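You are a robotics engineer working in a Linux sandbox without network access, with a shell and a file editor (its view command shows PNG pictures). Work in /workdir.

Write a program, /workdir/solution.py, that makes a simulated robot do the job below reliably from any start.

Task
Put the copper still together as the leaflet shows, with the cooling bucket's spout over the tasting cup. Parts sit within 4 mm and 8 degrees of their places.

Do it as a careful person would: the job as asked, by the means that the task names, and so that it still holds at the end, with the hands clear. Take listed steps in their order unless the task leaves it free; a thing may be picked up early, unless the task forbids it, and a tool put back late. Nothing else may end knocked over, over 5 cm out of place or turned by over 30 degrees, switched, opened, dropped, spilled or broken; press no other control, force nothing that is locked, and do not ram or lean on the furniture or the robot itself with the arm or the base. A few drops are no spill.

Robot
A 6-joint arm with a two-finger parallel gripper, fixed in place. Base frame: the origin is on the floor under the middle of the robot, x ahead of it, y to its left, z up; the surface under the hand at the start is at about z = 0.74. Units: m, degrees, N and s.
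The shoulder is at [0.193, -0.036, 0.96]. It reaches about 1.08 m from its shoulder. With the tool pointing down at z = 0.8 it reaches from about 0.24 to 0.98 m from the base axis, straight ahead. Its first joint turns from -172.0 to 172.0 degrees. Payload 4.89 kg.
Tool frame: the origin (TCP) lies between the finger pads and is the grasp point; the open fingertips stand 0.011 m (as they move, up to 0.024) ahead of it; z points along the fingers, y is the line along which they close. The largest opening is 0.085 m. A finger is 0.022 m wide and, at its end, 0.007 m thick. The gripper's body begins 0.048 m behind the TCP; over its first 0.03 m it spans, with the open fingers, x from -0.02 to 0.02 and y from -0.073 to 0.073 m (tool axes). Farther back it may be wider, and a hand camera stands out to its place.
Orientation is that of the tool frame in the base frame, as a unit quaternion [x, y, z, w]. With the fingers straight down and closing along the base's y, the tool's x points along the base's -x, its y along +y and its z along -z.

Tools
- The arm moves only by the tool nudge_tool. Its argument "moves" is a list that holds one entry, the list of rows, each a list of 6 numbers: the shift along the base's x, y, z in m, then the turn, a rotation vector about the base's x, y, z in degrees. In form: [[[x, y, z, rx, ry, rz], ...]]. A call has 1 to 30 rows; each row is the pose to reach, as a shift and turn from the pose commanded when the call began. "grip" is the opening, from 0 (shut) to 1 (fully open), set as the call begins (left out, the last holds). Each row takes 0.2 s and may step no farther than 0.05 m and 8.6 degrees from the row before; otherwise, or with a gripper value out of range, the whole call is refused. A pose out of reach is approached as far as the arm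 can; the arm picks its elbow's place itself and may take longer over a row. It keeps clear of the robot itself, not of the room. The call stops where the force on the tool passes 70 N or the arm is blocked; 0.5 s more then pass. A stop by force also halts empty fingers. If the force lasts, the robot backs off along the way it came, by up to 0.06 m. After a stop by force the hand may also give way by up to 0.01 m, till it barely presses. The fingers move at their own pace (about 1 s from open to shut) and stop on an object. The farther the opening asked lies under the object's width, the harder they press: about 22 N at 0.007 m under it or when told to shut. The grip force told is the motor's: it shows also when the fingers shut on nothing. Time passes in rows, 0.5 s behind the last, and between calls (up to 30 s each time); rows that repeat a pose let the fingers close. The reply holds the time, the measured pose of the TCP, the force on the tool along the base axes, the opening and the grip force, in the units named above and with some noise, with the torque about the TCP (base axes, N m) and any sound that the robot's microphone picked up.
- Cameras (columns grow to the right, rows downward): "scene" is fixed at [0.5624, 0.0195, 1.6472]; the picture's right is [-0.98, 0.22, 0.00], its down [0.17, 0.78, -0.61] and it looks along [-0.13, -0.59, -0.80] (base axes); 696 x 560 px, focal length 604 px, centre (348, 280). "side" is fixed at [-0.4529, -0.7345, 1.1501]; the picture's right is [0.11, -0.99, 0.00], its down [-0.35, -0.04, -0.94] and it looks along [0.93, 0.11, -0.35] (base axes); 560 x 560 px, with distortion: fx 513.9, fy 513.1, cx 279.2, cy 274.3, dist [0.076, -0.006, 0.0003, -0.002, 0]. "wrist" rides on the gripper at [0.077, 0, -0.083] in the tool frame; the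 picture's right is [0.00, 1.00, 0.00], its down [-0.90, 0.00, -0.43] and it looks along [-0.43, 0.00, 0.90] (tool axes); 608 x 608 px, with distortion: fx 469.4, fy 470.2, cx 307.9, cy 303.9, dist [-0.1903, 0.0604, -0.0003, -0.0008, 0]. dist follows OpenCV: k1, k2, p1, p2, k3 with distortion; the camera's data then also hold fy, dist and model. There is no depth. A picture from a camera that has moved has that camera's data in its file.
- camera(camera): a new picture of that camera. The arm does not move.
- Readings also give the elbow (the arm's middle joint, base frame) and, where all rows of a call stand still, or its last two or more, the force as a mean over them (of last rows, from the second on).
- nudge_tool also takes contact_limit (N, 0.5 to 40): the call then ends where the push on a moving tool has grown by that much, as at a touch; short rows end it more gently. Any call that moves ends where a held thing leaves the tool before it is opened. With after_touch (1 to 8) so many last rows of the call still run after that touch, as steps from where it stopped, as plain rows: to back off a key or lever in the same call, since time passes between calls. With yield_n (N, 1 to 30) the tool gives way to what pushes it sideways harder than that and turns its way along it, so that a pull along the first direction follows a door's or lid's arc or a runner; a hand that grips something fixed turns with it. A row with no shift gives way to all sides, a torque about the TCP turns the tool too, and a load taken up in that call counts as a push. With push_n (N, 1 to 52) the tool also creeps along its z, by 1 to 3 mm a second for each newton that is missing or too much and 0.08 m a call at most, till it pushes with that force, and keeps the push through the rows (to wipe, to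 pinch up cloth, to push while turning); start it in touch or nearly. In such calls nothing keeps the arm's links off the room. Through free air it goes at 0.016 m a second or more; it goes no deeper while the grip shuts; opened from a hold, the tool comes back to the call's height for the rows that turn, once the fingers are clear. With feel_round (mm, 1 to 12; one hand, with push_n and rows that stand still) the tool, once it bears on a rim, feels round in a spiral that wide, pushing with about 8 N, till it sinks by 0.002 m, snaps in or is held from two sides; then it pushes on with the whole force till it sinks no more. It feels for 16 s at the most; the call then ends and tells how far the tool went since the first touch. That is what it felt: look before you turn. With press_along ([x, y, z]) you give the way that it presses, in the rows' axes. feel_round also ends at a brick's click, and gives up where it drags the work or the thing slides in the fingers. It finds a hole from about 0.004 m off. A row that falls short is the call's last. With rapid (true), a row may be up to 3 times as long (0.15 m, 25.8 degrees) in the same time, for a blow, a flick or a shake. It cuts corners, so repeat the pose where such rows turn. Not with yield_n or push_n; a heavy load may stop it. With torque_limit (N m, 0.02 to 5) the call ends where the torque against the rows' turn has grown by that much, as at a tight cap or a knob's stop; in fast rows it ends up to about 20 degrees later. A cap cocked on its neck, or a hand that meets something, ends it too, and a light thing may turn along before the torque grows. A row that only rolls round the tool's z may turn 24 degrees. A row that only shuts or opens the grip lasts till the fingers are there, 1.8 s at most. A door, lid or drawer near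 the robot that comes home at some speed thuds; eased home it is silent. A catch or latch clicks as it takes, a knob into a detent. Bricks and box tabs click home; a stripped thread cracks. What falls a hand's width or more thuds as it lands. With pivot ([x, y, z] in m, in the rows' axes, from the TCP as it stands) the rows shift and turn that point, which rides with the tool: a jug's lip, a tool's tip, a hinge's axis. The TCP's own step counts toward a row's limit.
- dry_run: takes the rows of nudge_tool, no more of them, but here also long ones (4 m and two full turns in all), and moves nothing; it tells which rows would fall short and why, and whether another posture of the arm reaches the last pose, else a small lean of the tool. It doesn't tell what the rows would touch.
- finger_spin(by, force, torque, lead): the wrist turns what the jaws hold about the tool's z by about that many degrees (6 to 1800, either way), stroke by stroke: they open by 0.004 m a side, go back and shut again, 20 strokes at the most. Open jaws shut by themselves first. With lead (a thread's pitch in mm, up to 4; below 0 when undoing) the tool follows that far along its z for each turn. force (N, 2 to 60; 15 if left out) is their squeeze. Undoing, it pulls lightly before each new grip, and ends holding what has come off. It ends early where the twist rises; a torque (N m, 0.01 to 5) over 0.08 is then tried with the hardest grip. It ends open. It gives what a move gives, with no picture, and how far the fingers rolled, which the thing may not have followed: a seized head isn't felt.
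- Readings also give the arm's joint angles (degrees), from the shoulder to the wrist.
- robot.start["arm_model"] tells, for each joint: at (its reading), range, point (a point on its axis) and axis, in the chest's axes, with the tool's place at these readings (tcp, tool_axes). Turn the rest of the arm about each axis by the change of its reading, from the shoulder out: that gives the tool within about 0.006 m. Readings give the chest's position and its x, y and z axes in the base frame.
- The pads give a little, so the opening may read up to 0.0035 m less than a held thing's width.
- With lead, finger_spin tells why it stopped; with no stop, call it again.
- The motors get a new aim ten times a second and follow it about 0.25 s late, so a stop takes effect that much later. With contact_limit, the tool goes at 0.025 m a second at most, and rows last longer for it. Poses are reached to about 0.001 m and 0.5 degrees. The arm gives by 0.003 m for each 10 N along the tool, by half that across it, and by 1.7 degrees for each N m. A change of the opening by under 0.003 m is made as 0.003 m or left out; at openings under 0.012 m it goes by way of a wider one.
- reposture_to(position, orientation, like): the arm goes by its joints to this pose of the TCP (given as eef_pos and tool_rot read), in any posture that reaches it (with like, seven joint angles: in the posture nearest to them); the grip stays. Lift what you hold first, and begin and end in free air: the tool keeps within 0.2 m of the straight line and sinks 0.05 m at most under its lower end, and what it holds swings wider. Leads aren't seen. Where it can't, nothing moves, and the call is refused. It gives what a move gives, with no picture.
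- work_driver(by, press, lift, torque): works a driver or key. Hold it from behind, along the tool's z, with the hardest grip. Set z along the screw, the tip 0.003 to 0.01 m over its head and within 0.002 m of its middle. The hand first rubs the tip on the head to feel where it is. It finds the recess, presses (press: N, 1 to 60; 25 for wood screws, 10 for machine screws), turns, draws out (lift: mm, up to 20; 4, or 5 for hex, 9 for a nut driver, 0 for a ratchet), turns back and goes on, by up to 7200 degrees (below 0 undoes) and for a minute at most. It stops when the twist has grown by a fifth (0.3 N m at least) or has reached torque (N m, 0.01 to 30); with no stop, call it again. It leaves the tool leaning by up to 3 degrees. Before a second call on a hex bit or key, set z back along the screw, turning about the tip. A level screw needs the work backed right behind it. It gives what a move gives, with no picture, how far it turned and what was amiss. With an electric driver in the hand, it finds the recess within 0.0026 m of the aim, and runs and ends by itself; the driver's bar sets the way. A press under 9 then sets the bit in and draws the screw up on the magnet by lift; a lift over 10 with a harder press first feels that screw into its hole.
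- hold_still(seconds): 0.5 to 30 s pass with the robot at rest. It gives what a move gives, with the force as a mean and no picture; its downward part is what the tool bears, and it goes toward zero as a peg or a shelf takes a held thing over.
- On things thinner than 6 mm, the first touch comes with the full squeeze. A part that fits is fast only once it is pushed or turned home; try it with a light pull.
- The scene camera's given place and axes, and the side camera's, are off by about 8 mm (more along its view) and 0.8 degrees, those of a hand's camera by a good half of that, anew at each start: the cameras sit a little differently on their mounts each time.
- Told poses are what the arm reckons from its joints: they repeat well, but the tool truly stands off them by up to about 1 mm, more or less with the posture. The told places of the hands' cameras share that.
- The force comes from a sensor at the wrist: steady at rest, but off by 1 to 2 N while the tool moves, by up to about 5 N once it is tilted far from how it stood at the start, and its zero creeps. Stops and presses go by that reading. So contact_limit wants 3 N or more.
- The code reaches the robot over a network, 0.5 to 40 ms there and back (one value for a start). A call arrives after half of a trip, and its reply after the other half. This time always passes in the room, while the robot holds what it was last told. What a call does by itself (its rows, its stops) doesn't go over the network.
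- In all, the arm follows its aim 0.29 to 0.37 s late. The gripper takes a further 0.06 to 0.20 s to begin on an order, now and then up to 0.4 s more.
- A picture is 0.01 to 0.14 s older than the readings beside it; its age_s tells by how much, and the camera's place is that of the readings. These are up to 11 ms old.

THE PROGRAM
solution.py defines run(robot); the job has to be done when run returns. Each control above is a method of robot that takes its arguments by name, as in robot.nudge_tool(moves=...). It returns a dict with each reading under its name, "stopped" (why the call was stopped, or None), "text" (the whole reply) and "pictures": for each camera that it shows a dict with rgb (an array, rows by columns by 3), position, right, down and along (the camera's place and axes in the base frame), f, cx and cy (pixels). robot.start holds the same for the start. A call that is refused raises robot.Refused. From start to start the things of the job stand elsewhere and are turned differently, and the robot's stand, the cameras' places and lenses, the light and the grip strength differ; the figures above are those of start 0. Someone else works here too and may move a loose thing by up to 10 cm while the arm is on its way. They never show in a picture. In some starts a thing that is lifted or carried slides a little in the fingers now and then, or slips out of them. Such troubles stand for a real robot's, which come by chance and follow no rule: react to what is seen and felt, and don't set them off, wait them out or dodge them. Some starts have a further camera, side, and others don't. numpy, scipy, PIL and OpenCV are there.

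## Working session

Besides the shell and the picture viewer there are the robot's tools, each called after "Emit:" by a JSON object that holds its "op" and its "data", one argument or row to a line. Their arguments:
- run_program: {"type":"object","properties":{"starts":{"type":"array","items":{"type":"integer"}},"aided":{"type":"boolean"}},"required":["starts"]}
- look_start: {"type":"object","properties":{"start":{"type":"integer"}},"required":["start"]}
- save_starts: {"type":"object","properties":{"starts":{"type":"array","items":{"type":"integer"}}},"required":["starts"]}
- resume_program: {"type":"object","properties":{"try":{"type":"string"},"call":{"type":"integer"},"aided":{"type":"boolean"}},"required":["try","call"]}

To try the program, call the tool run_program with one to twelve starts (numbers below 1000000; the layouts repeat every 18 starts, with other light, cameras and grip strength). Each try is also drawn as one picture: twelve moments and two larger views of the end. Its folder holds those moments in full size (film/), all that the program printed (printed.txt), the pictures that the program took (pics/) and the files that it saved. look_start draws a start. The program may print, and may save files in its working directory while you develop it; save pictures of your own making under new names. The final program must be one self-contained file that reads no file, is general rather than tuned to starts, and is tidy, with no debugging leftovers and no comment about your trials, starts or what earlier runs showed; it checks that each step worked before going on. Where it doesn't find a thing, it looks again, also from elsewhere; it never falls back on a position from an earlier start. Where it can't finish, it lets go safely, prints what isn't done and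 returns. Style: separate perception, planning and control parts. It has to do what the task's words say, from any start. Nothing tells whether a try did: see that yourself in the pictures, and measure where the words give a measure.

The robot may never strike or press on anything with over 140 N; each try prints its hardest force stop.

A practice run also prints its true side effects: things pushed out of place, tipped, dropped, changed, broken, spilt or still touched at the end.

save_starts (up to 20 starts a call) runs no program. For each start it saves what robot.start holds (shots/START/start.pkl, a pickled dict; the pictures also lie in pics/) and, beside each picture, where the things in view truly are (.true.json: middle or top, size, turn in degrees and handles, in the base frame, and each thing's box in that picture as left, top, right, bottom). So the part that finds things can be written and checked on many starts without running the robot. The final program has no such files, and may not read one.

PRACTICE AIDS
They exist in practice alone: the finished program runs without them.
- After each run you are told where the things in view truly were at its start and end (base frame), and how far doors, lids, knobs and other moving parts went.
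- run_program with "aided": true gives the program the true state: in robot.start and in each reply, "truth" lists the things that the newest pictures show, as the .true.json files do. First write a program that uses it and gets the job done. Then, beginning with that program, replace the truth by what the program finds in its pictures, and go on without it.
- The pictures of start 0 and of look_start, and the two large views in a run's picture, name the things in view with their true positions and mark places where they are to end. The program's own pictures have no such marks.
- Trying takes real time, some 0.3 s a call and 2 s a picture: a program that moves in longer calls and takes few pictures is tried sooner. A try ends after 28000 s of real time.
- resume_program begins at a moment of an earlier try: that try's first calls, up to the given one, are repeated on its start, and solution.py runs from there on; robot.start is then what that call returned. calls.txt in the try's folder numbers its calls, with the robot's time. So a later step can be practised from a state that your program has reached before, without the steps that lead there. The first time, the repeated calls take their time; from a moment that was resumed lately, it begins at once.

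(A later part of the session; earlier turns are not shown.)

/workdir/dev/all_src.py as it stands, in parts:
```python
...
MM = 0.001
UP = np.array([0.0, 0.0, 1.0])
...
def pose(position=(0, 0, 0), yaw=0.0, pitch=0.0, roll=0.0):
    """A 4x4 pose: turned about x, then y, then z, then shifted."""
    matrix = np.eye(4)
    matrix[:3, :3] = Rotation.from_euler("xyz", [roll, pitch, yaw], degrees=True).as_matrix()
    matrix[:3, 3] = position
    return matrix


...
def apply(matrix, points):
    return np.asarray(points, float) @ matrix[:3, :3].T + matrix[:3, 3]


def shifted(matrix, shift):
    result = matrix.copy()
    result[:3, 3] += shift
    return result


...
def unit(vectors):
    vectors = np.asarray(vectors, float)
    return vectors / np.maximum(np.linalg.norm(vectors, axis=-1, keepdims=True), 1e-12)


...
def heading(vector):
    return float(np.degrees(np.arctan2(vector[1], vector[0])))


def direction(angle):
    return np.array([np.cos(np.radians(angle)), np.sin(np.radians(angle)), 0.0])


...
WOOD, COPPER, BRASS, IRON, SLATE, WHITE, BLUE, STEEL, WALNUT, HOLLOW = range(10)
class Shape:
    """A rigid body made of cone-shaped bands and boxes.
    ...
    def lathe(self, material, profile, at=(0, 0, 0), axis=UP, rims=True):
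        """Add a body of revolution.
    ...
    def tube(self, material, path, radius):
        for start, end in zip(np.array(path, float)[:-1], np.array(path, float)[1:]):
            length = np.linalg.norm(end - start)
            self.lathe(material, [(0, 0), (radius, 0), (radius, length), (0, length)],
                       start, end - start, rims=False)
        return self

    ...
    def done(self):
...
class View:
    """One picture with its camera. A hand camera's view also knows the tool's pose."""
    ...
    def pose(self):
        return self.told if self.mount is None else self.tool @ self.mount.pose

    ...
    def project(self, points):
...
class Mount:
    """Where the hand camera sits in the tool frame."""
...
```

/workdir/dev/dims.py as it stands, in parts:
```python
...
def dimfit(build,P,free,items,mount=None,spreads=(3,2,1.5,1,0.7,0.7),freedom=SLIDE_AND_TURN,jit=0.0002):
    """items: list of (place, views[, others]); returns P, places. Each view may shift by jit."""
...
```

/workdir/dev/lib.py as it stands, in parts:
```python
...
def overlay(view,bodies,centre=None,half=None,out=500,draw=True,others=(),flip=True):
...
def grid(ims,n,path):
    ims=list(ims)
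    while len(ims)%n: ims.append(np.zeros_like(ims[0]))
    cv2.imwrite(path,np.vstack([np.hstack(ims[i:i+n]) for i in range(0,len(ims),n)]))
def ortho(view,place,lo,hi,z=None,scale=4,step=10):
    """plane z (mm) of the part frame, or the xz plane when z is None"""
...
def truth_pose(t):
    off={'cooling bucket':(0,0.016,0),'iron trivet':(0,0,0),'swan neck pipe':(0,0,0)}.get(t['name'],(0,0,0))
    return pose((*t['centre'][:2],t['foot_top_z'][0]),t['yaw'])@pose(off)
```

View /workdir/dev/c_a.png

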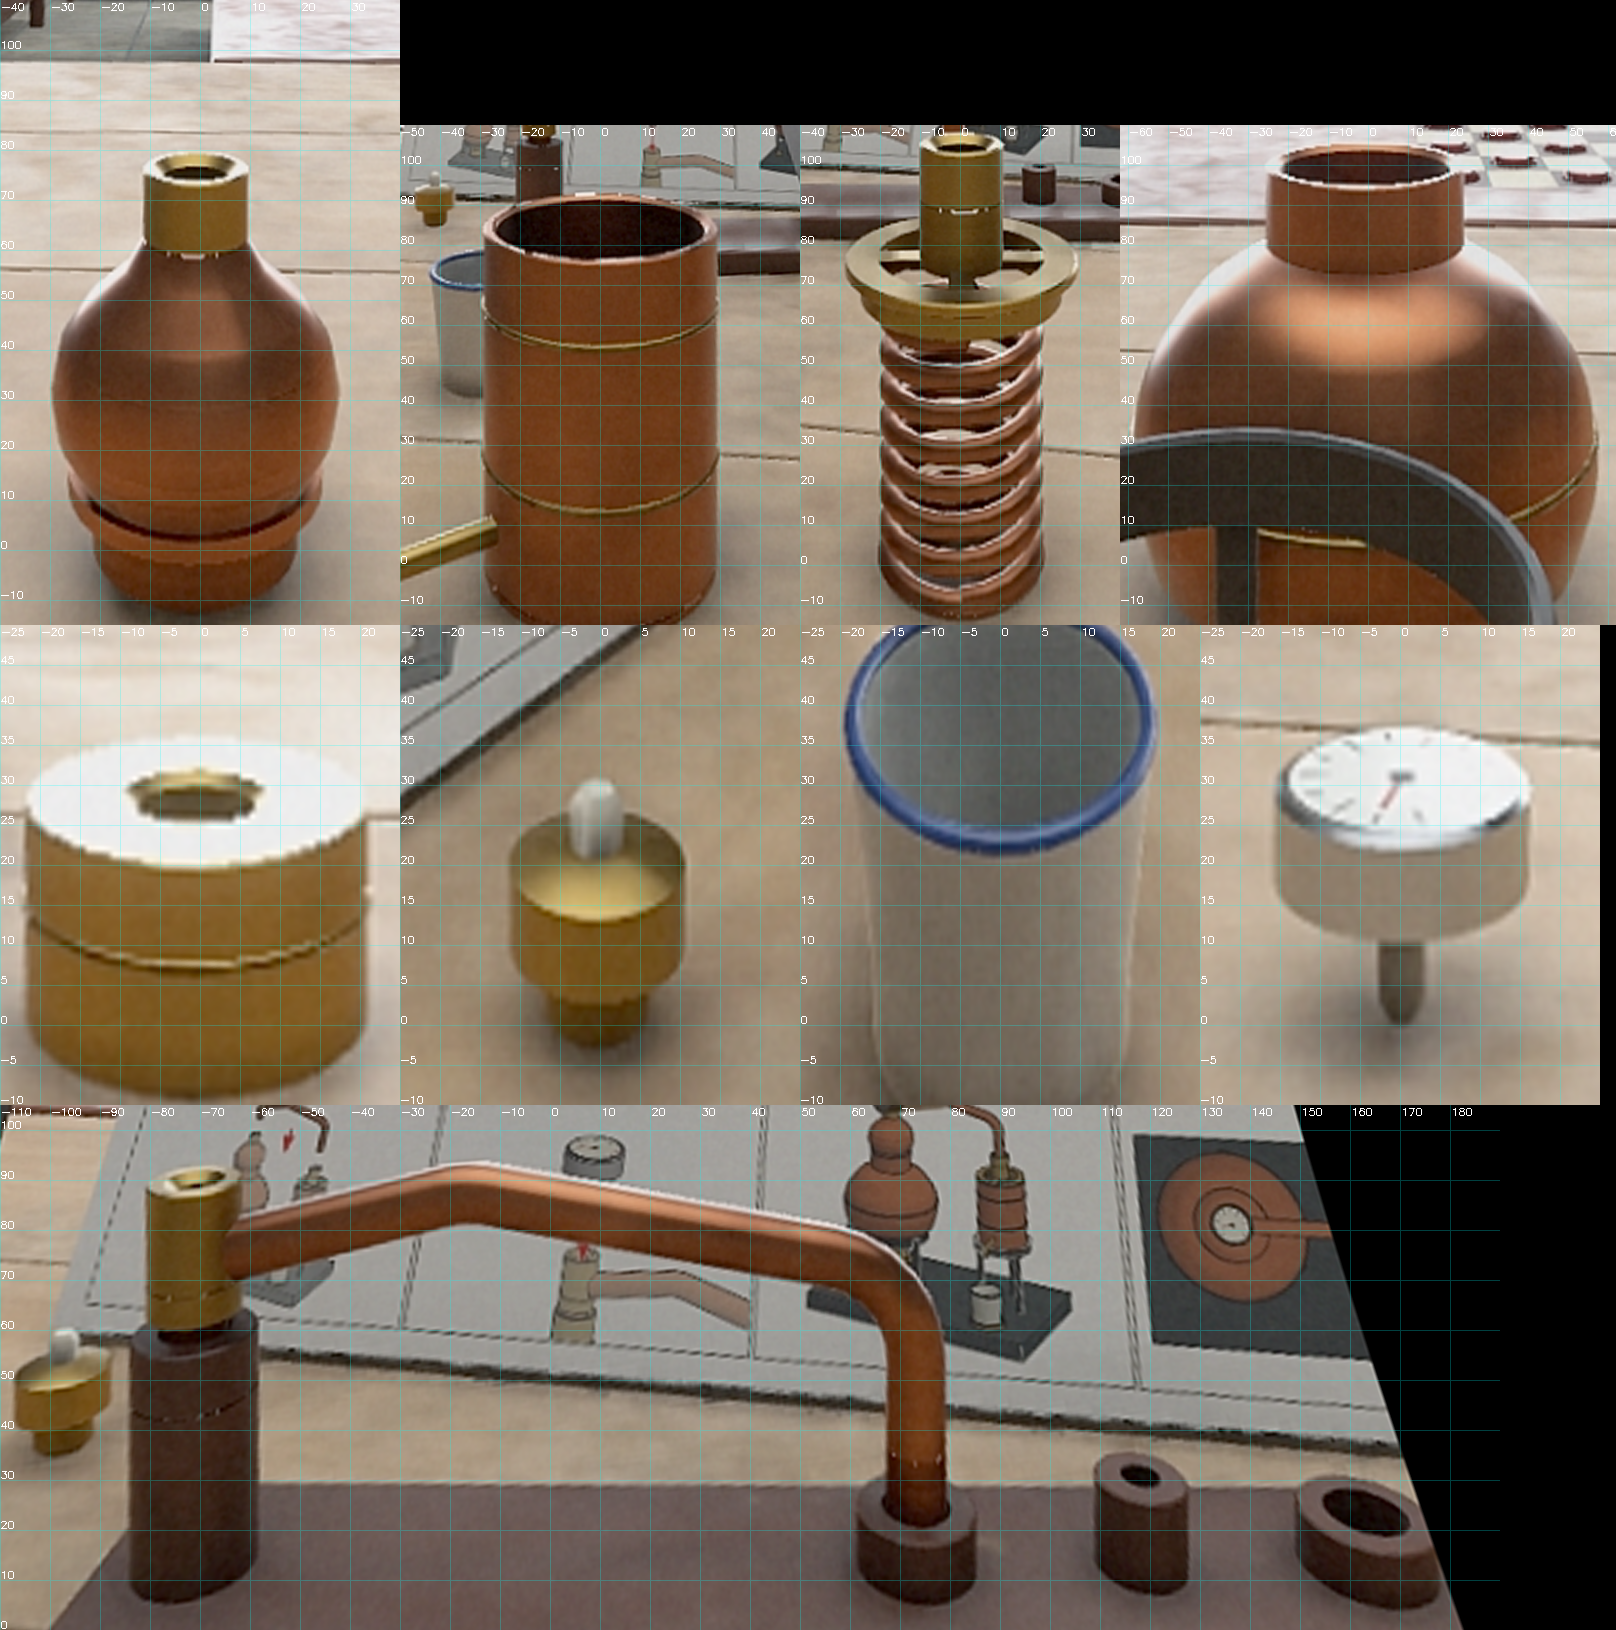

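```bash
cd /workdir; cat > dev/m3.py <<'E'
from dims import *
I=pickle.load(open('dev/close5.pkl','rb'));m=Mount()
V={n:View(p,m,0.085) for n,p in I.items() if n[:4] not in('side','scen','grip')}
m.pose,_,_=pickle.load(open('dev/m2c.pkl','rb'))
T={t['name']:t for t in json.load(open('shots/5/pics/000_scene.true.json'))['things']}
M={}
def dome(pr,fz0,fz1,fr,r0,r1,r2,r3,r4,r5,r6,cz,cr,h,br,ch):
    return Shape().lathe(COPPER,[(0,0),(pr,0),(pr,fz0),(fr,fz0),(fr,fz1),(r0,fz1),(r1,22),(r2,32),(r3,41),(r4,49),(r5,55),(r6,cz),(cr,cz,BRASS),(cr,h),(br+ch,h),(br,h-ch),(br,61,HOLLOW),(0,61)]).done()
M['copper dome']=dome,dict(pr=20.3,fz0=11,fz1=14,fr=25,r0=22,r1=27,r2=29,r3=27,r4=22,r5=15.5,r6=10.3,cz=61,cr=10.5,h=76,br=6.7,ch=2.7),['r6']
def boiler(r0,r1,r2,r3,z3,r4,r5,r6,r7,nz,nr,h,ir,ch):
    return Shape().lathe(COPPER,[(0,0),(r0,0),(r1,8),(r2,20),(r3,z3-.7,BRASS),(r3,z3+.7,COPPER),(r4,47),(r5,58),(r6,68),(r7,75),(nr,nz),(nr,h),(ir+ch,h),(ir,h-ch,HOLLOW),(ir,80),(0,80)]).done()
M['copper boiler']=boiler,dict(r0=32,r1=44,r2=53,r3=57.7,z3=34,r4=56,r5=51,r6=43,r7=34,nz=81,nr=24.5,h=100,ir=21.5,ch=1.5),[]
def bucket(r,h,ir,ch,b1,b2,s0,sl,s1,s2,sr):
    return Shape().lathe(COPPER,[(0,0),(r,0),(r,b1-.7,BRASS),(r,b1+.7,COPPER),(r,b2-.7,BRASS),(r,b2+.7,COPPER),(r,h),(ir+ch,h),(ir,h-ch,HOLLOW),(ir,3),(0,3)]).tube(BRASS,[(0,-28,s0),(0,-sl+3,s1),(0,-sl,s1-3),(0,-sl,s2)],sr).done()
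M['cooling bucket']=bucket,dict(r=29,h=85,ir=26,ch=1,b1=25,b2=65,s0=17,sl=58,s1=14,s2=6,sr=3),[]
def coil(hr,pz,pr,fz,fr,lz,ir,sr,h,br,ch,sw):
    s=Shape().lathe(COPPER,[(0,0),(hr,0),(hr,62),(0,62)],rims=False)
    s.lathe(BRASS,[(ir,pz),(pr,pz),(pr,fz),(fr,fz),(fr,lz),(ir,lz),(ir,pz)]).lathe(BRASS,[(0,lz-.1),(sr,lz-.1),(sr,h),(br+ch,h),(br,h-ch),(br,90),(0,90)])
    return s.box(BRASS,(-ir,-sw,lz-3),(ir,sw,lz)).box(BRASS,(-sw,-ir,lz-3),(sw,ir,lz)).done()
M['copper coil']=coil,dict(hr=20,pz=66,pr=25.3,fz=73,fr=29,lz=76,ir=20,sr=10.5,h=105,br=6.7,ch=2.7,sw=3),['hr']
def burner(r,h,b,br,ch,fl):
    return Shape().lathe(BRASS,[(0,0),(r,0),(r,b-.6,HOLLOW),(r,b+.6,BRASS),(r,h),(br+ch,h),(br,h-ch),(br,fl),(0,fl)]).done()
M['spirit burner']=burner,dict(r=21.2,h=28,b=16.5,br=7.3,ch=1.5,fl=16),[]
def wick(sr,z0,r,z1,z2,wr,h):
    return Shape().lathe(BRASS,[(0,0),(sr,0),(sr,z0),(r,z0),(r,z1),(wr,z2,WHITE),(wr,h-1),(wr-1,h),(0,h)]).done()
M['wick holder']=wick,dict(sr=6.3,z0=10,r=11,z1=19.5,z2=23,wr=3.2,h=29),[]
def cup(r0,r1,zc,rc,t,i0):
    return Shape().lathe(WHITE,[(0,0),(r0,0),(r1,zc-t,BLUE),(rc+t*.7,zc-t*.7),(rc+t,zc),(rc+t*.7,zc+t*.7),(rc,zc+t),(rc-t*.7,zc+t*.7),(rc-t,zc),(rc-t,zc-t*.7,WHITE),(i0,3),(0,3)]).done()
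M['tasting cup']=cup,dict(r0=16,r1=18.3,zc=39,rc=18,t=1.2,i0=14),[]
def thermo(sr,z0,r,z1,dr,h):
    return Shape().lathe(STEEL,[(0,0),(1.5,0),(sr,3),(sr,z0),(r,z0),(r,z1),(dr,h,WHITE),(0,h)]).done()
M['thermometer']=thermo,dict(sr=3,z0=18,r=16,z1=28.5,dr=14.5,h=30),[]
def trivet(ro,ri,z0,h,lr,lw,lh):
    s=Shape().lathe(IRON,[(ri,z0),(ro,z0),(ro,h),(ri,h),(ri,z0)])
    for a in (90,210,330): s.lathe(IRON,[(0,0),(lw-1.5,0),(lw,3),(lw,lh),(0,lh)],lr*direction(a))
    return s.done()
M['iron trivet']=trivet,dict(ro=47.5,ri=44,z0=56,h=70,lr=50.5,lw=3.5,lh=68),[]
def pipe(hr,hz0,hz1,br,ch,tr,z0,x1,z1,x2,z2,x3,z3,x4,z4,z5,L):
    return Shape().lathe(BRASS,[(0,33),(5.7,33),(5.7,hz0),(hr,hz0),(hr,hz1),(br+ch,hz1),(br,hz1-ch,HOLLOW),(br,60),(0,60)]).tube(COPPER,[(8,0,z0),(x1-3,0,z1),(x1+4,0,z1),(x2,0,z2),(x3,0,z3),(x4,0,z4),(L,0,z5),(L,0,0)],tr).done()
M['swan neck pipe']=pipe,dict(hr=9,hz0=51,hz1=77,br=3.8,ch=2.5,tr=5.8,z0=64.5,x1=55,z1=75,x2=130,z2=63.5,x3=137.5,z3=60.5,x4=143,z4=54,z5=46,L=145),['x2','x3','z4','z5']
def stand(x0,x1,w,h,r1,h1,r2,h2,x3,r3,h3,x4,r4,h4):
    s=Shape().box(WALNUT,(x0,-w,0),(x1,w,h))
    for x,r,i,z in((0,r1,7,h1),(145,r2,7,h2),(x3,r3,4,h3),(x4,r4,8,h4)): s.lathe(WALNUT,[(r,h),(r,z),(i,z),(i,h),(r,h)],(x,0,0))
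    return s.done()
M['stand']=stand,dict(x0=-20,x1=255,w=28,h=12,r1=12,h1=59,r2=11.5,h2=26,x3=190,r3=9,h3=31,x4=235,r4=13,h4=24),[]
ims=[]
pp=truth_pose(T['swan neck pipe'])@pose((-0.072,0,0))
for n in sys.argv[1:]:
    n=[k for k in M if n in k][0];b,P,fix=M[n];print(n)
    vs=[V[f'{n}_{k}'] for k in range(5)] if n!='stand' else [V[f'swan neck pipe_{k}'] for k in range(5)]+[V['thermometer_4'],V['copper coil_4']]
    oth=[]
    if n=='stand': pl=shifted(pp,(0,0,-0.012));oth=[(pipe(**M['swan neck pipe'][1]),pp)]
    elif n=='swan neck pipe': pl=pp;oth=[(stand(**M['stand'][1]),shifted(pp,(0,0,-0.012)))]
    else: pl=truth_pose(T[n])
    if n=='wick holder': vs.pop(3)
    if n=='iron trivet':
        pl=pl@pose((0,0.0035,0))if 0 else pl
        its=[(pose((0.6,0.277,0.74),-85)@pose((0,-0.0034,0)),vs[:2]),(pose((0.68,0.308,0.74),-86)@pose((0,-0.0034,0)),vs[2:]+[V[f'copper boiler_{k}'] for k in range(5)])]
    else: its=[(pl,vs,oth)]
    its=[(fit(b(**P),it[0],it[1],SLIDE_AND_TURN,oth,spreads=(6,4,2)),*it[1:]) for it in its]
    P,pls=dimfit(b,P,[k for k in P if k not in fix],its,spreads=(3,2,1.5,1,.7,.7),jit=0.0005)
    s=b(**P);pl=pls[-1];vs=its[-1][1]
    ims+=[overlay(v,[(s,pl)],out=400,others=oth) for v in (vs[1],vs[-1] if n not in('stand',) else vs[4])]
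grid(ims,4,'dev/c_a.png')
E
time python dev/m3.py dome boiler bucket coil burner wick cup thermo trivet pipe stand
```

```text
copper dome
pr=18.93(0.12) fz0=14.18(0.17) fz1=14.18(0.17) fr=25.23(0.07) r0=20.34(0.15) r1=25.73(0.09) r2=28.51(0.05) r3=27.30(0.06) r4=22.30(0.13) r5=13.80(0.18) cz=62.61(0.12) cr=10.15(0.04) h=76.43(0.09) br=7.08(0.05) ch=2.86(0.06)
rms,w [0.41 0.65] jitter mm [0.11 0.03 0.12] [(array([0.6367, 0.5009, 0.74  ]), -32.46)]
copper boiler
r0=32.00(1.83) r1=48.68(0.18) r2=54.98(0.08) r3=56.99(0.05) z3=39.36(0.12) r4=55.14(0.07) r5=49.99(0.10) r6=42.65(0.14) r7=35.04(0.24) nz=80.95(0.12) nr=24.33(0.03) h=100.78(0.08) ir=22.89(0.04) ch=-0.06(0.04)
rms,w [0.41 0.61] jitter mm [0.14 0.08 0.13] [(array([0.7997, 0.2887, 0.74  ]), -160.22)]
cooling bucket
r=28.54(0.03) h=85.21(0.09) ir=26.90(0.03) ch=-0.02(0.03) b1=29.67(0.12) b2=65.84(0.10) s0=17.34(0.25) sl=57.46(0.17) s1=15.91(0.26) s2=6.00(1.83) sr=2.85(0.05)
rms,w [0.41 0.64] jitter mm [0.06 0.21 0.23] [(array([ 0.5548, -0.2102,  0.74  ]), -145.48)]
copper coil
pz=68.02(0.16) pr=24.84(0.11) fz=74.55(0.15) fr=28.34(0.03) lz=77.69(0.12) ir=20.81(0.04) sr=10.28(0.03) h=105.75(0.11) br=7.19(0.11) ch=2.73(0.10) sw=2.80(0.06)
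rms,w [0.43 0.63] jitter mm [0.08 0.1  0.02] [(array([ 0.5575, -0.345 ,  0.74  ]), -171.08)]
spirit burner
r=21.01(0.03) h=28.11(0.10) b=15.43(0.11) br=9.01(0.05) ch=-0.01(0.06) fl=13.59(0.39)
rms,w [0.4  0.66] jitter mm [0.25 0.17 0.2 ] [(array([0.7011, 0.1744, 0.74  ]), -87.67)]
wick holder
sr=6.09(0.17) z0=10.77(0.23) r=10.96(0.04) z1=20.56(0.18) z2=23.01(0.31) wr=3.23(0.06) h=29.42(0.19)
rms,w [0.38 0.66] jitter mm [0.13 0.09 0.05] [(array([ 0.8281, -0.0907,  0.74  ]), -20.07)]
tasting cup
r0=15.27(0.07) r1=18.29(0.03) zc=40.27(0.03) rc=18.29(0.03) t=0.01(0.02) i0=14.02(0.10)
rms,w [0.35 0.67] jitter mm [0.22 0.25 0.04] [(array([ 0.6486, -0.1593,  0.74  ]), 135.0)]
thermometer
sr=2.87(0.22) z0=18.43(0.19) r=15.84(0.07) z1=25.49(1.07) dr=15.13(0.04) h=30.84(0.13)
rms,w [0.39 0.64] jitter mm [0.13 0.07 0.06] [(array([ 0.6843, -0.477 ,  0.74  ]), 3.24)]
iron trivet
ro=46.58(0.02) ri=44.55(0.02) z0=53.67(0.07) h=70.14(0.06) lr=50.54(0.02) lw=3.85(0.01) lh=64.80(0.10)
rms,w [0.5  0.63] jitter mm [0.22 0.24 0.13] [(array([0.596 , 0.2775, 0.74  ]), -84.59), (array([0.6771, 0.3078, 0.74  ]), -86.5)]
swan neck pipe
hr=8.65(0.04) hz0=51.50(0.21) hz1=77.80(0.13) br=3.63(0.08) ch=2.07(0.09) tr=5.71(0.02) z0=63.55(0.19) x1=54.11(0.37) z1=74.80(0.14) z2=62.30(0.15) z3=58.72(0.27) x4=141.08(0.23) L=144.65(0.12)
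rms,w [0.36 0.68] jitter mm [0.12 0.11 0.05] [(array([ 0.7757, -0.159 ,  0.752 ]), -82.32)]
stand
x0=-19.40(0.10) x1=254.67(0.13) w=26.87(0.03) h=11.74(0.06) r1=11.75(0.04) h1=59.23(0.11) r2=11.75(0.05) h2=23.94(0.11) x3=189.98(0.07) r3=8.68(0.04) h3=29.98(0.10) x4=234.98(0.08) r4=12.38(0.05) h4=22.94(0.09)
rms,w [0.41 0.67] jitter mm [0.27 0.15 0.18] [(array([ 0.7761, -0.1588,  0.74  ]), -82.29)]
real	1m1.185s
user	1m0.852s
sys	0m0.596s
```

View /workdir/dev/c_a.png

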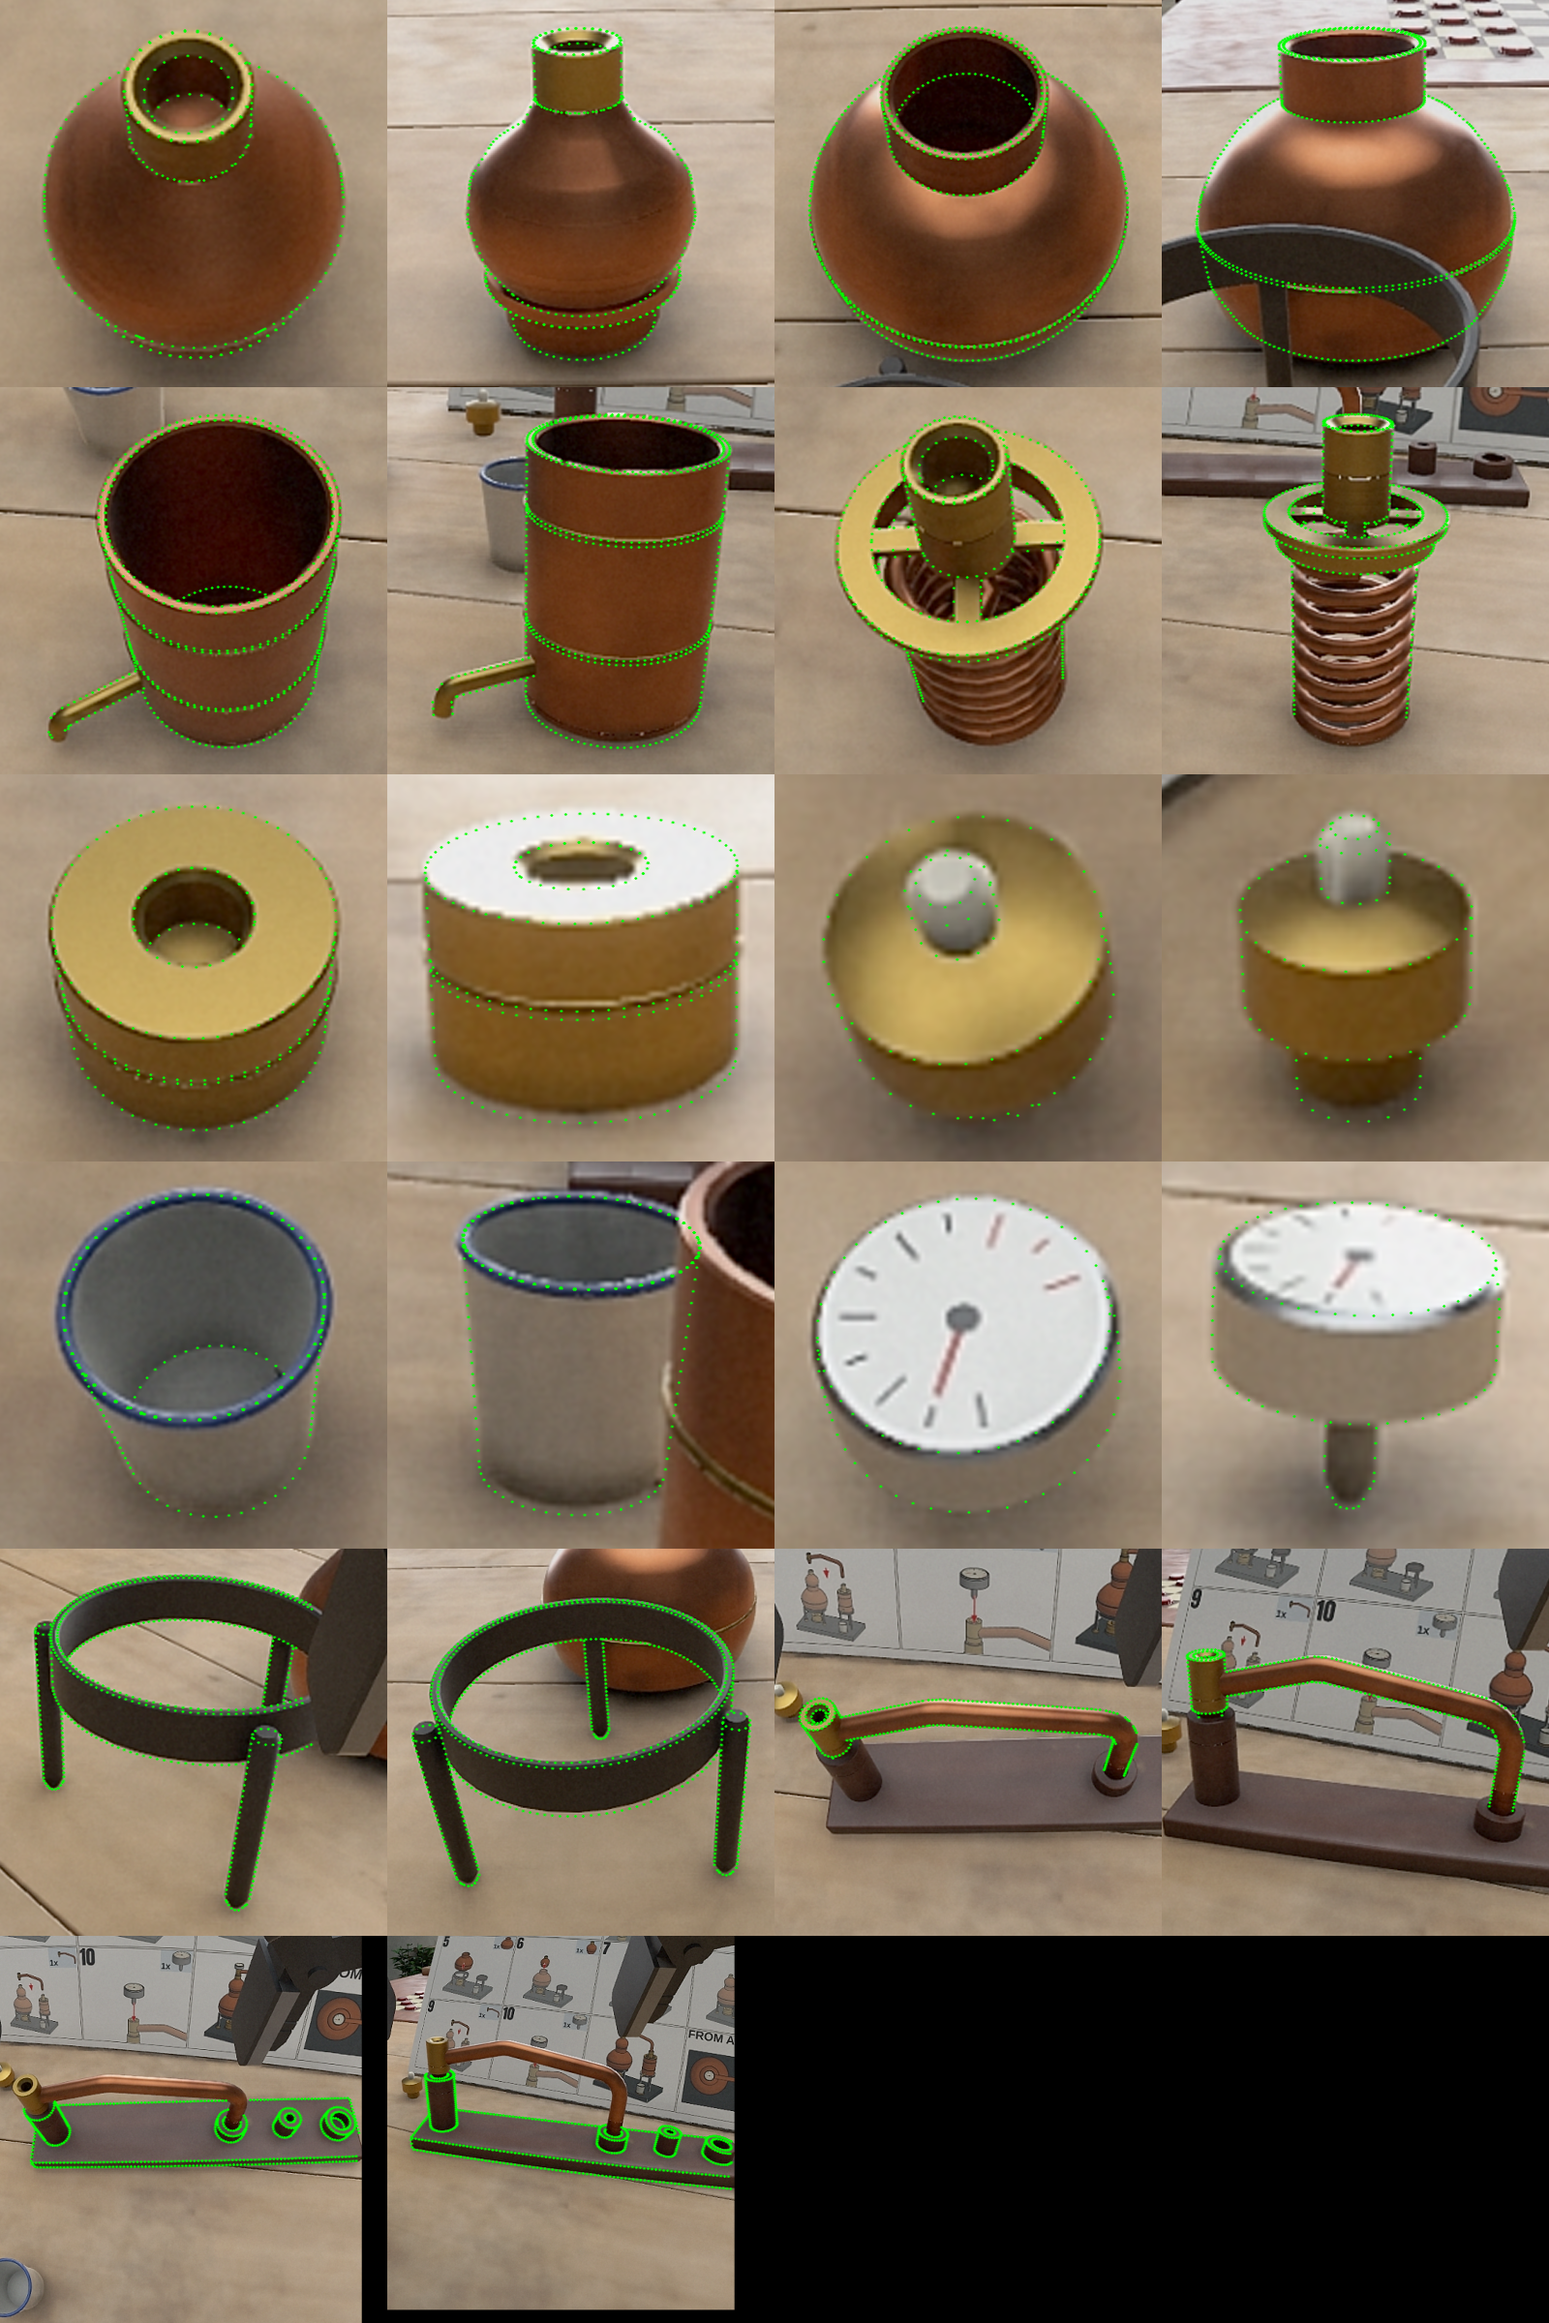

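```bash
cd /workdir
cat > src/c_kit.py <<'E'
# ======================================================================================
# The kit, the things around it and the hand
# ======================================================================================

TABLE = 0.74
TOLD_MOUNT = pose((0.0769, 0, -0.0834), pitch=-25.47) @ pose(yaw=90)

FIRE, TRAY, SAUCER = np.array([-65, 12, 0]), np.array([80, 12, 0]), np.array([80, -46, 0])
LEG_ANGLES, LEG_CIRCLE, PIPE_SPAN = (90, 210, 330), 50.5, 145


def collar(outer, inner, foot, top, chamfer=0.0):
    mouth = [(inner + chamfer, top), (inner, top - chamfer)] if chamfer else [(inner, top)]
    return [(outer, foot), (outer, top), *mouth, (inner, foot), (outer, foot)]


def base_shape():
    shape = Shape().box(SLATE, (-133.5, -78.7, 0), (133.5, 79.3, 20))
    shape.lathe(BRASS, collar(25.4, 22.5, 20, 26.1, 2.0), FIRE)
    shape.lathe(BRASS, collar(20.0, 17.3, 20, 26.1, 2.0), SAUCER)
    for angle in LEG_ANGLES:
        shape.lathe(BRASS, collar(8.2, 5.1, 20, 29, 2.6), FIRE + LEG_CIRCLE * direction(angle))
        foot = TRAY + 27 * direction(angle)
        shape.tube(IRON, [foot + 20 * UP, foot + 90 * UP], 3.35)
    tray = [(0, 90), (33.45, 90), (33.45, 100), (32.8, 100), (30.2, 97.2), (30.2, 93), (0, 93)]
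    return shape.lathe(IRON, tray, TRAY).done()


def burner_shape():
    return Shape().lathe(BRASS, [(0, 0), (19.8, 0), (21, 1.3), (21, 28), (9.1, 28), (7.5, 26.4),
                                 (7.5, 14), (0, 14)]).done()


def cup_shape():
    return Shape().lathe(WHITE, [(0, 0), (14.8, 0), (15.8, 1), (18.2, 38.2, BLUE), (19.2, 39),
                                 (19.1, 39.8), (18.2, 40.4), (17.3, 39.8), (17, 38.8, WHITE),
                                 (14, 3), (0, 3)]).done()


def wick_shape():
    return Shape().lathe(BRASS, [(0, 0), (5, 0), (6.1, 1.2), (6.1, 10.3), (11, 10.3), (11, 20.2),
                                 (3.2, 22.6, WHITE), (3.2, 28), (2.2, 29), (0, 29)]).done()


def trivet_shape():
    shape = Shape().lathe(IRON, collar(46.8, 44, 54, 70))
    for angle in LEG_ANGLES:
        shape.lathe(IRON, [(0, 0), (2.3, 0), (3.85, 3), (3.85, 65), (0, 65)],
                    LEG_CIRCLE * direction(angle))
    return shape.done()


def boiler_shape():
    return Shape().lathe(COPPER, [
        (0, 0), (38, 0), (48.5, 8), (55, 20), (57.2, 31), (57.2, 38.3, BRASS), (57.2, 39.7, COPPER),
        (55.2, 47), (50, 58), (42.6, 67.6), (35, 74.6), (24.3, 80.5), (24.3, 100.3),
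        (22.6, 100.3, HOLLOW), (21.8, 97), (21.8, 60), (0, 60)]).done()


def dome_shape():
    return Shape().lathe(COPPER, [
        (0, 0), (18.5, 0), (20.3, 2), (20.3, 12), (25.1, 12), (25.1, 14.5), (20.5, 14.5),
        (25.7, 21.7), (28.6, 31.7), (27.2, 40.7), (22.3, 48.7), (15.2, 55), (10.2, 62.2, BRASS),
        (10.2, 76), (9.6, 76), (7.1, 73.4), (7.1, 62, COPPER), (0, 62)]).done()


def bucket_shape():
    shape = Shape().lathe(COPPER, [
        (0, 0), (27.2, 0), (28.55, 1.4), (28.55, 28.8, BRASS), (28.55, 30.2, COPPER),
        (28.55, 64.9, BRASS), (28.55, 66.3, COPPER), (28.55, 85), (26.6, 85, HOLLOW), (26.2, 82),
        (26.2, 3), (0, 3)])
    spout = [(0, -28, 17.2), (0, -54.5, 15.7), (0, -57.5, 12.7), (0, -57.5, 6)]
    return shape.tube(BRASS, spout, 2.85).done()


def coil_shape():
    shape = Shape().lathe(COPPER, [(0, 0), (20, 0), (20, 64), (0, 64)], rims=False)
    shape.lathe(BRASS, [(20.8, 67.5), (24.9, 67.5), (24.9, 74), (28.4, 74), (28.4, 77.2),
                        (20.8, 77.2), (20.8, 67.5)])
    shape.lathe(BRASS, [(0, 77), (10.25, 77), (10.25, 105.2), (9.7, 105.2), (7.1, 102.6), (7.1, 91),
                        (0, 91)])
    shape.box(BRASS, (-20.7, -2.8, 74), (20.7, 2.8, 77.2))
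    return shape.box(BRASS, (-2.8, -20.7, 74), (2.8, 20.7, 77.2)).done()


def pipe_shape():
    shape = Shape().lathe(BRASS, [(0, 35), (5.7, 35), (5.7, 51), (8.65, 51), (8.65, 77.4),
                                  (5.8, 77.4), (3.7, 75.3, HOLLOW), (3.7, 59), (0, 59)])
    path = [(8, 0, 63.2), (51, 0, 74.4), (58, 0, 74.4), (130, 0, 62), (137.5, 0, 58.4),
            (142.5, 0, 53), (PIPE_SPAN, 0, 45), (PIPE_SPAN, 0, 0)]
    return shape.tube(COPPER, path, 5.7).done()


def thermometer_shape():
    return Shape().lathe(STEEL, [(0, 0), (1.5, 0), (2.9, 3), (2.9, 18), (15.9, 18), (15.9, 29),
                                 (14.9, 30.3, WHITE), (0, 30.3)]).done()


def stand_shape():
    shape = Shape().box(WALNUT, (-19.4, -26.9, 0), (254.6, 26.9, 11.8))
    for x, outer, inner, top in ((0, 11.75, 7, 59), (PIPE_SPAN, 11.75, 7, 24), (190, 8.7, 4, 30),
                                 (235, 12.4, 8, 23)):
        shape.lathe(WALNUT, collar(outer, inner, 11.8, top), (x, 0, 0))
    return shape.done()


def fingertip(gap):
    """How far the fingertips stand ahead of the TCP at an opening."""
    link = 57.15 * MM
    return 24 * MM - link + np.sqrt(link ** 2 - (gap / 2 - 5.5 * MM) ** 2)


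@lru_cache(maxsize=None)
def hand_boxes(gap_mm):
    """The hand as boxes in the tool frame (mm): rows of low and high corners, the pads first."""
    half, tip = gap_mm / 2, fingertip(gap_mm * MM) / MM
    boxes = []
    for width, inner, outer, back, front in (
            (11, half, half + 7.5, tip - 38, tip),
            (8, half + 6, half + 14, tip - 40, tip - 8),
            (14, half + 2, half + 26, tip - 62, tip - 32),
            (19.5, half / 2 + 4, half + 22, -70, tip - 38),
            (14, 20, max(half + 32, 66), -100, tip - 52)):
        boxes += [(-width, inner, back, width, outer, front),
                  (-width, -outer, back, width, -inner, front)]
    boxes += [(-20, -40, -80, 20, 40, -48), (-38, -43, -150, 38, 43, -78),
              (66, -17, -122, 108, 17, -78), (30, -8, -145, 80, 8, -100),
              (-66, -20, -140, -38, 20, -88)]
    return np.array(boxes, float)


@lru_cache(maxsize=None)
def hand_shape(gap_mm):
    """The hand, a little oversized, as far as it can hide things from its own camera."""
    shape = Shape()
    for box in hand_boxes(gap_mm)[:11]:
        shape.box(IRON, box[:3] - 1.2, box[3:] + 1.2)
    return shape.done()


E
cat > dev/m4.py <<'E'
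from lib import *
I=pickle.load(open('dev/close5.pkl','rb'));m=Mount();m.pose,_,_=pickle.load(open('dev/m2c.pkl','rb'))
def wire(v,T,gap,n,centre,half,out=400):
    im=overlay(v,[],centre,half,out,flip=False);s=out/2/half
    for b in hand_boxes(gap)[:n]*MM:
        for k in range(3):
            for a in(0,1):
                for c in(0,1):
                    P=np.zeros((12,3));P[:,k]=np.linspace(b[k],b[k+3],12);i,j=(k+1)%3,(k+2)%3;P[:,i]=b[i+3*a];P[:,j]=b[j+3*c]
                    cv2.polylines(im,[((v.project(apply(T,P))-centre)*s+out/2).round().astype(np.int32)],False,(0,255,0),1)
    return im
ims=[]
for g,gap in[(1,85),(0.45,38)]:
    v=View(I[f'grip{g}'],m,gap/1000);ims.append(wire(v,v.tool,gap,11,np.array([304,400]),304))
for i,c in[(6,'scene'),(8,'scene'),(0,'side'),(1,'scene'),(16,'scene'),(12,'scene')]:
    s=pickle.load(open(f'shots/{i}/start.pkl','rb'));v=View(s['pictures'][c]);T=View(s['pictures']['wrist'],m,.085).tool
    q=apply(T,[0,0,-0.07]);ims.append(wire(v,T,85,99,v.project(q),0.125*v.focal[0]/np.linalg.norm(q-v.eye)))
grid(ims,4,'dev/c_a.png')
E
python dev/m4.py
```

```text
(no output)
```

View /workdir/dev/c_a.png

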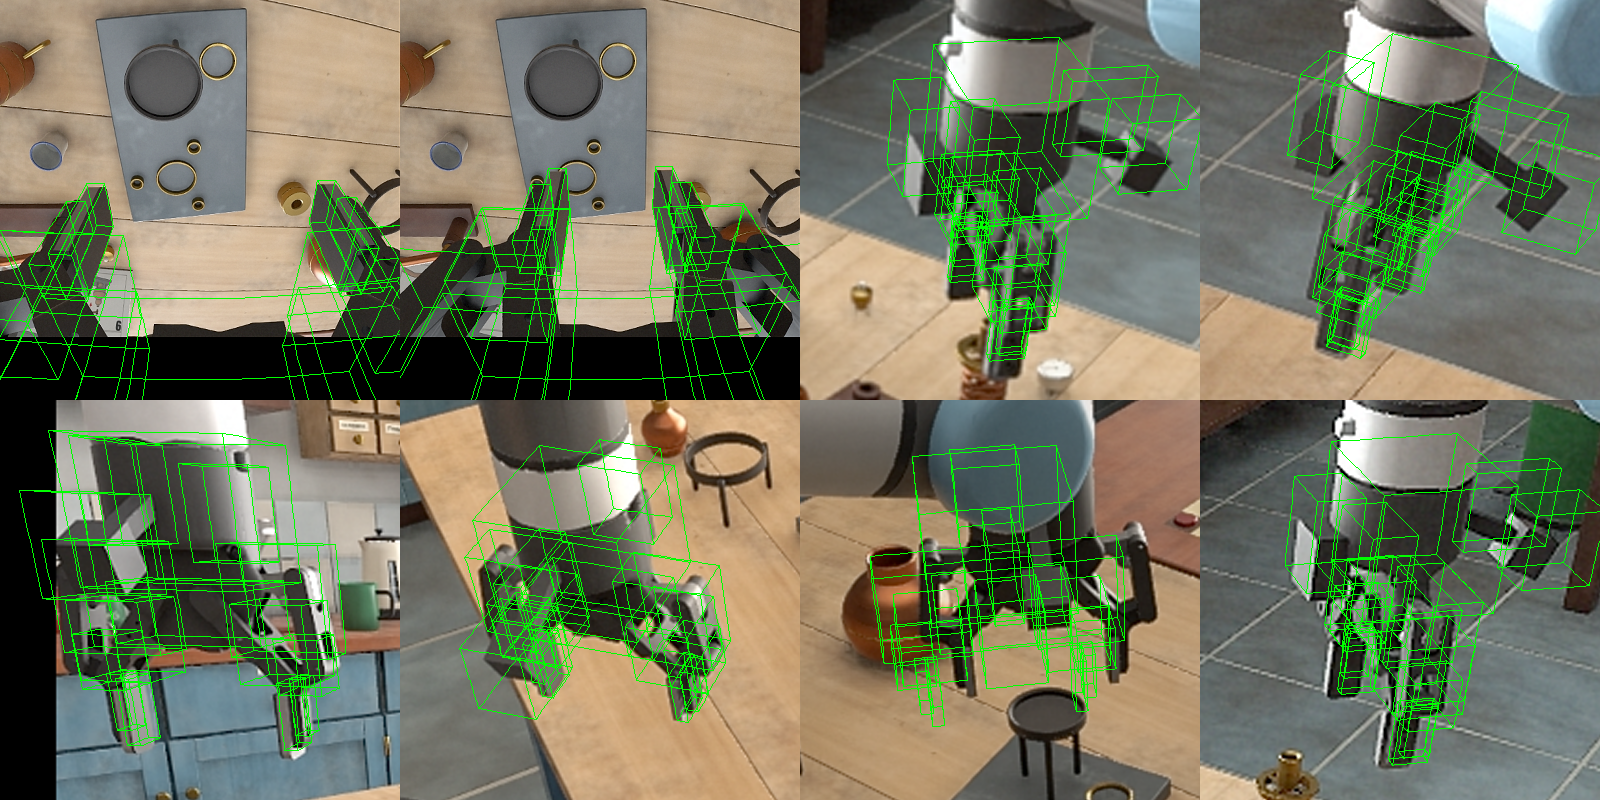

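```bash
cd /workdir; sed -i 's/(-66, -20, -140, -38, 20, -88)/(-64, -22, -115, -36, 22, -58)/; s/(66, -17, -122, 108, 17, -78), (30, -8, -145, 80, 8, -100)/(64, -16, -116, 104, 16, -75), (30, -8, -135, 80, 8, -95)/' src/c_kit.py
cat > src/f_kin.py <<'E'
# ======================================================================================
# Planning
# ======================================================================================

def tool_pose(position, yaw, pitch=0.0):
    """A tool pose with the fingers down, or pitched from there toward the heading yaw.

    The hand camera stands on the side opposite to that heading.
    """
    return pose(position, yaw, 180 - pitch)


class Kinematics:
    """The arm's geometry, read from its model.

    A posture is (swing, reach, height, pitch, splay, roll): the first joint's angle, the place of
    the wrist in the arm's plane, and the three angles of the tool against that plane (radians).
    """

    def __init__(self, start):
        model = start["arm_model"]
        points, axes = np.array(model["point"]), np.array(model["axis"])
        chest = np.array(start["chest position"])
        side = unit(axes[1])
        self.centre = points[0] + chest
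        self.offset = (points[5] - points[0]) @ side
        self.upper, self.fore = (np.linalg.norm(np.cross(b - a, side))
                                 for a, b in ((points[1], points[3]), (points[3], points[4])))
        self.wrist = abs((points[6] - points[5]) @ axes[5])
        self.hand = (np.array(model["tcp"]) - points[5]) @ axes[6]
        self.swing_limit = np.radians(model["range"][0][1] - 10)
        self.roll_limit = np.radians(model["range"][6][1] - 5)

    def bearing(self, point):
        """The arm's heading when the tool points down at this point."""
        level = np.asarray(point)[:2] - self.centre[:2]
        return heading(level) - np.degrees(np.arcsin(self.offset / max(np.hypot(*level), 0.2)))

    def posture(self, tool):
        """The posture for a tool pose, or None where the arm doesn't reach it with ease."""
        forward = tool[:3, 2]
        hub = tool[:3, 3] - self.hand * forward
        swing = np.radians(self.bearing(hub))
        out = np.array([np.cos(swing), np.sin(swing), 0])
        side = np.array([-out[1], out[0], 0])
        pitch, splay = np.arctan2(forward @ out, -forward[2]), np.arcsin(forward @ side)
        level = unit(side - (side @ forward) * forward)
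        roll = np.arctan2(-level @ tool[:3, 0], level @ tool[:3, 1])
        reach = (hub - self.centre) @ out - self.wrist * np.cos(pitch)
        height = hub[2] - self.centre[2] - self.wrist * np.sin(pitch)
        if (reach < 0.14 or not 0.22 < np.hypot(reach, height) < self.upper + self.fore - 0.01
                or not -0.95 < pitch < 1.4 or abs(splay) > 1.05
                or abs(roll) > self.roll_limit or abs(swing) > self.swing_limit):
            return None
        return np.array([swing, reach, height, pitch, splay, roll])

    def tool(self, posture):
        swing, reach, height, pitch, splay, roll = posture
        hub = (reach + self.wrist * np.cos(pitch), self.offset, height + self.wrist * np.sin(pitch))
        turn = pose(hub, 0, 180 - np.degrees(pitch), -np.degrees(splay))
        return (pose(self.centre, np.degrees(swing)) @ turn
                @ pose((0, 0, self.hand), np.degrees(roll)))

    def links(self, posture):
        """Centres of balls, 5.5 cm in radius, that cover the arm from the elbow to the hand."""
        swing, reach, height, pitch, splay, _ = posture
        span = np.hypot(reach, height)
        rise = np.arctan2(height, reach) + np.arccos(
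            np.clip((span ** 2 + self.upper ** 2 - self.fore ** 2) / (2 * span * self.upper), -1, 1))
        elbow = self.upper * np.array([np.cos(rise), 0, np.sin(rise)])
        wrist, side = np.array([reach, 0, height]), np.array([0, self.offset, 0])
        across = np.array([np.cos(pitch), 0, np.sin(pitch)])
        hub = wrist + side + self.wrist * across
        forward = np.array([np.sin(pitch) * np.cos(splay), np.sin(splay),
                            -np.cos(pitch) * np.cos(splay)])
        balls = np.vstack([np.linspace(elbow, wrist, 8), np.linspace(elbow, elbow + 1.2 * side, 4),
                           np.linspace(wrist - 0.1 * side, wrist + side, 4),
                           np.linspace(wrist + side - 0.015 * across, hub, 3),
                           np.linspace(hub - 0.015 * forward, hub + 0.07 * forward, 3)])
        return apply(pose(self.centre, np.degrees(swing)), balls)


E
cat > dev/collect.py <<'E'
import pickle
def run(robot):
    K=Kinematics(robot.start)
    T={t['name']:t for t in robot.start['truth']}
    cur=pose(robot.start['eef_pos']);cur[:3,:3]=Rotation.from_quat(robot.start['tool_rot']).as_matrix()
    print(K.__dict__,np.degrees(K.posture(cur)),K.tool(K.posture(cur))-cur)
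    out=[]
    def go(goal):
        nonlocal cur
        a,b=K.posture(cur),K.posture(goal)
        n=int(max(np.linalg.norm(goal[:3,3]-cur[:3,3])/0.03,np.degrees(np.abs(a-b)[[0,3,4,5]].sum())/7))+1
        P=[K.tool(q) for q in np.linspace(a,b,n+1)[1:]]+[goal]*2
        for i in range(0,len(P),30):
            rows=[[*(p[:3,3]-cur[:3,3]),*Rotation.from_matrix(p[:3,:3]@cur[:3,:3].T).as_rotvec(degrees=True)] for p in P[i:i+30]]
            r=robot.nudge_tool(moves=[rows]);cur=P[i:i+30][-1]
            if r['stopped']: print(r['text'])
        return r
    def shot(tag,cam='wrist'):
        r=robot.camera(camera=cam);out.append((tag,r['pictures'][cam],r['truth']))
    go(shifted(cur,(0,0,1.12-cur[2,3])))
    C=np.array([t['centre'] for t in T.values()])
    for j,rad in enumerate((0.36,0.58,0.80)):
        step=np.degrees(0.26/(rad+0.1))
        for az in np.arange(-130,90,step)[::(1 if j%2==0 else -1)]:
            p=K.centre+rad*direction(az);p[2]=1.11
            if np.linalg.norm(C[:,:2]-(p+0.08*direction(az))[:2],axis=1).min()>0.27: continue
            go(tool_pose(p,az));shot('survey')
    b=np.array(T['still base']['centre']);b[2]=0.77
    az=K.bearing(b)
    for dy,pit,d in[(-120,0,0.36),(-60,10,0.33),(0,-20,0.36),(0,15,0.27),(60,10,0.33),(120,0,0.36)]:
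        t=tool_pose((0,0,0),az+dy,pit);cam=t@TOLD_MOUNT;t[:3,3]=b-d*unit(cam[:3,2]-0.15*cam[:3,1])-cam[:3,3]
        if K.posture(t) is None or (abs(dy)>50 and t[2,3]<0.93): continue
        go(shifted(cur,(0,0,1.1-cur[2,3])) if K.posture(shifted(cur,(0,0,1.1-cur[2,3]))) is not None else cur)
        if K.posture(shifted(t,(0,0,1.1-t[2,3]))) is None: continue
        go(shifted(t,(0,0,1.1-t[2,3])));go(t);shot('calib')
    pickle.dump((robot.start,out),open('shots.pkl','wb'))
E
cat src/*.py dev/collect.py > solution.py
```

```text
(no output)
```

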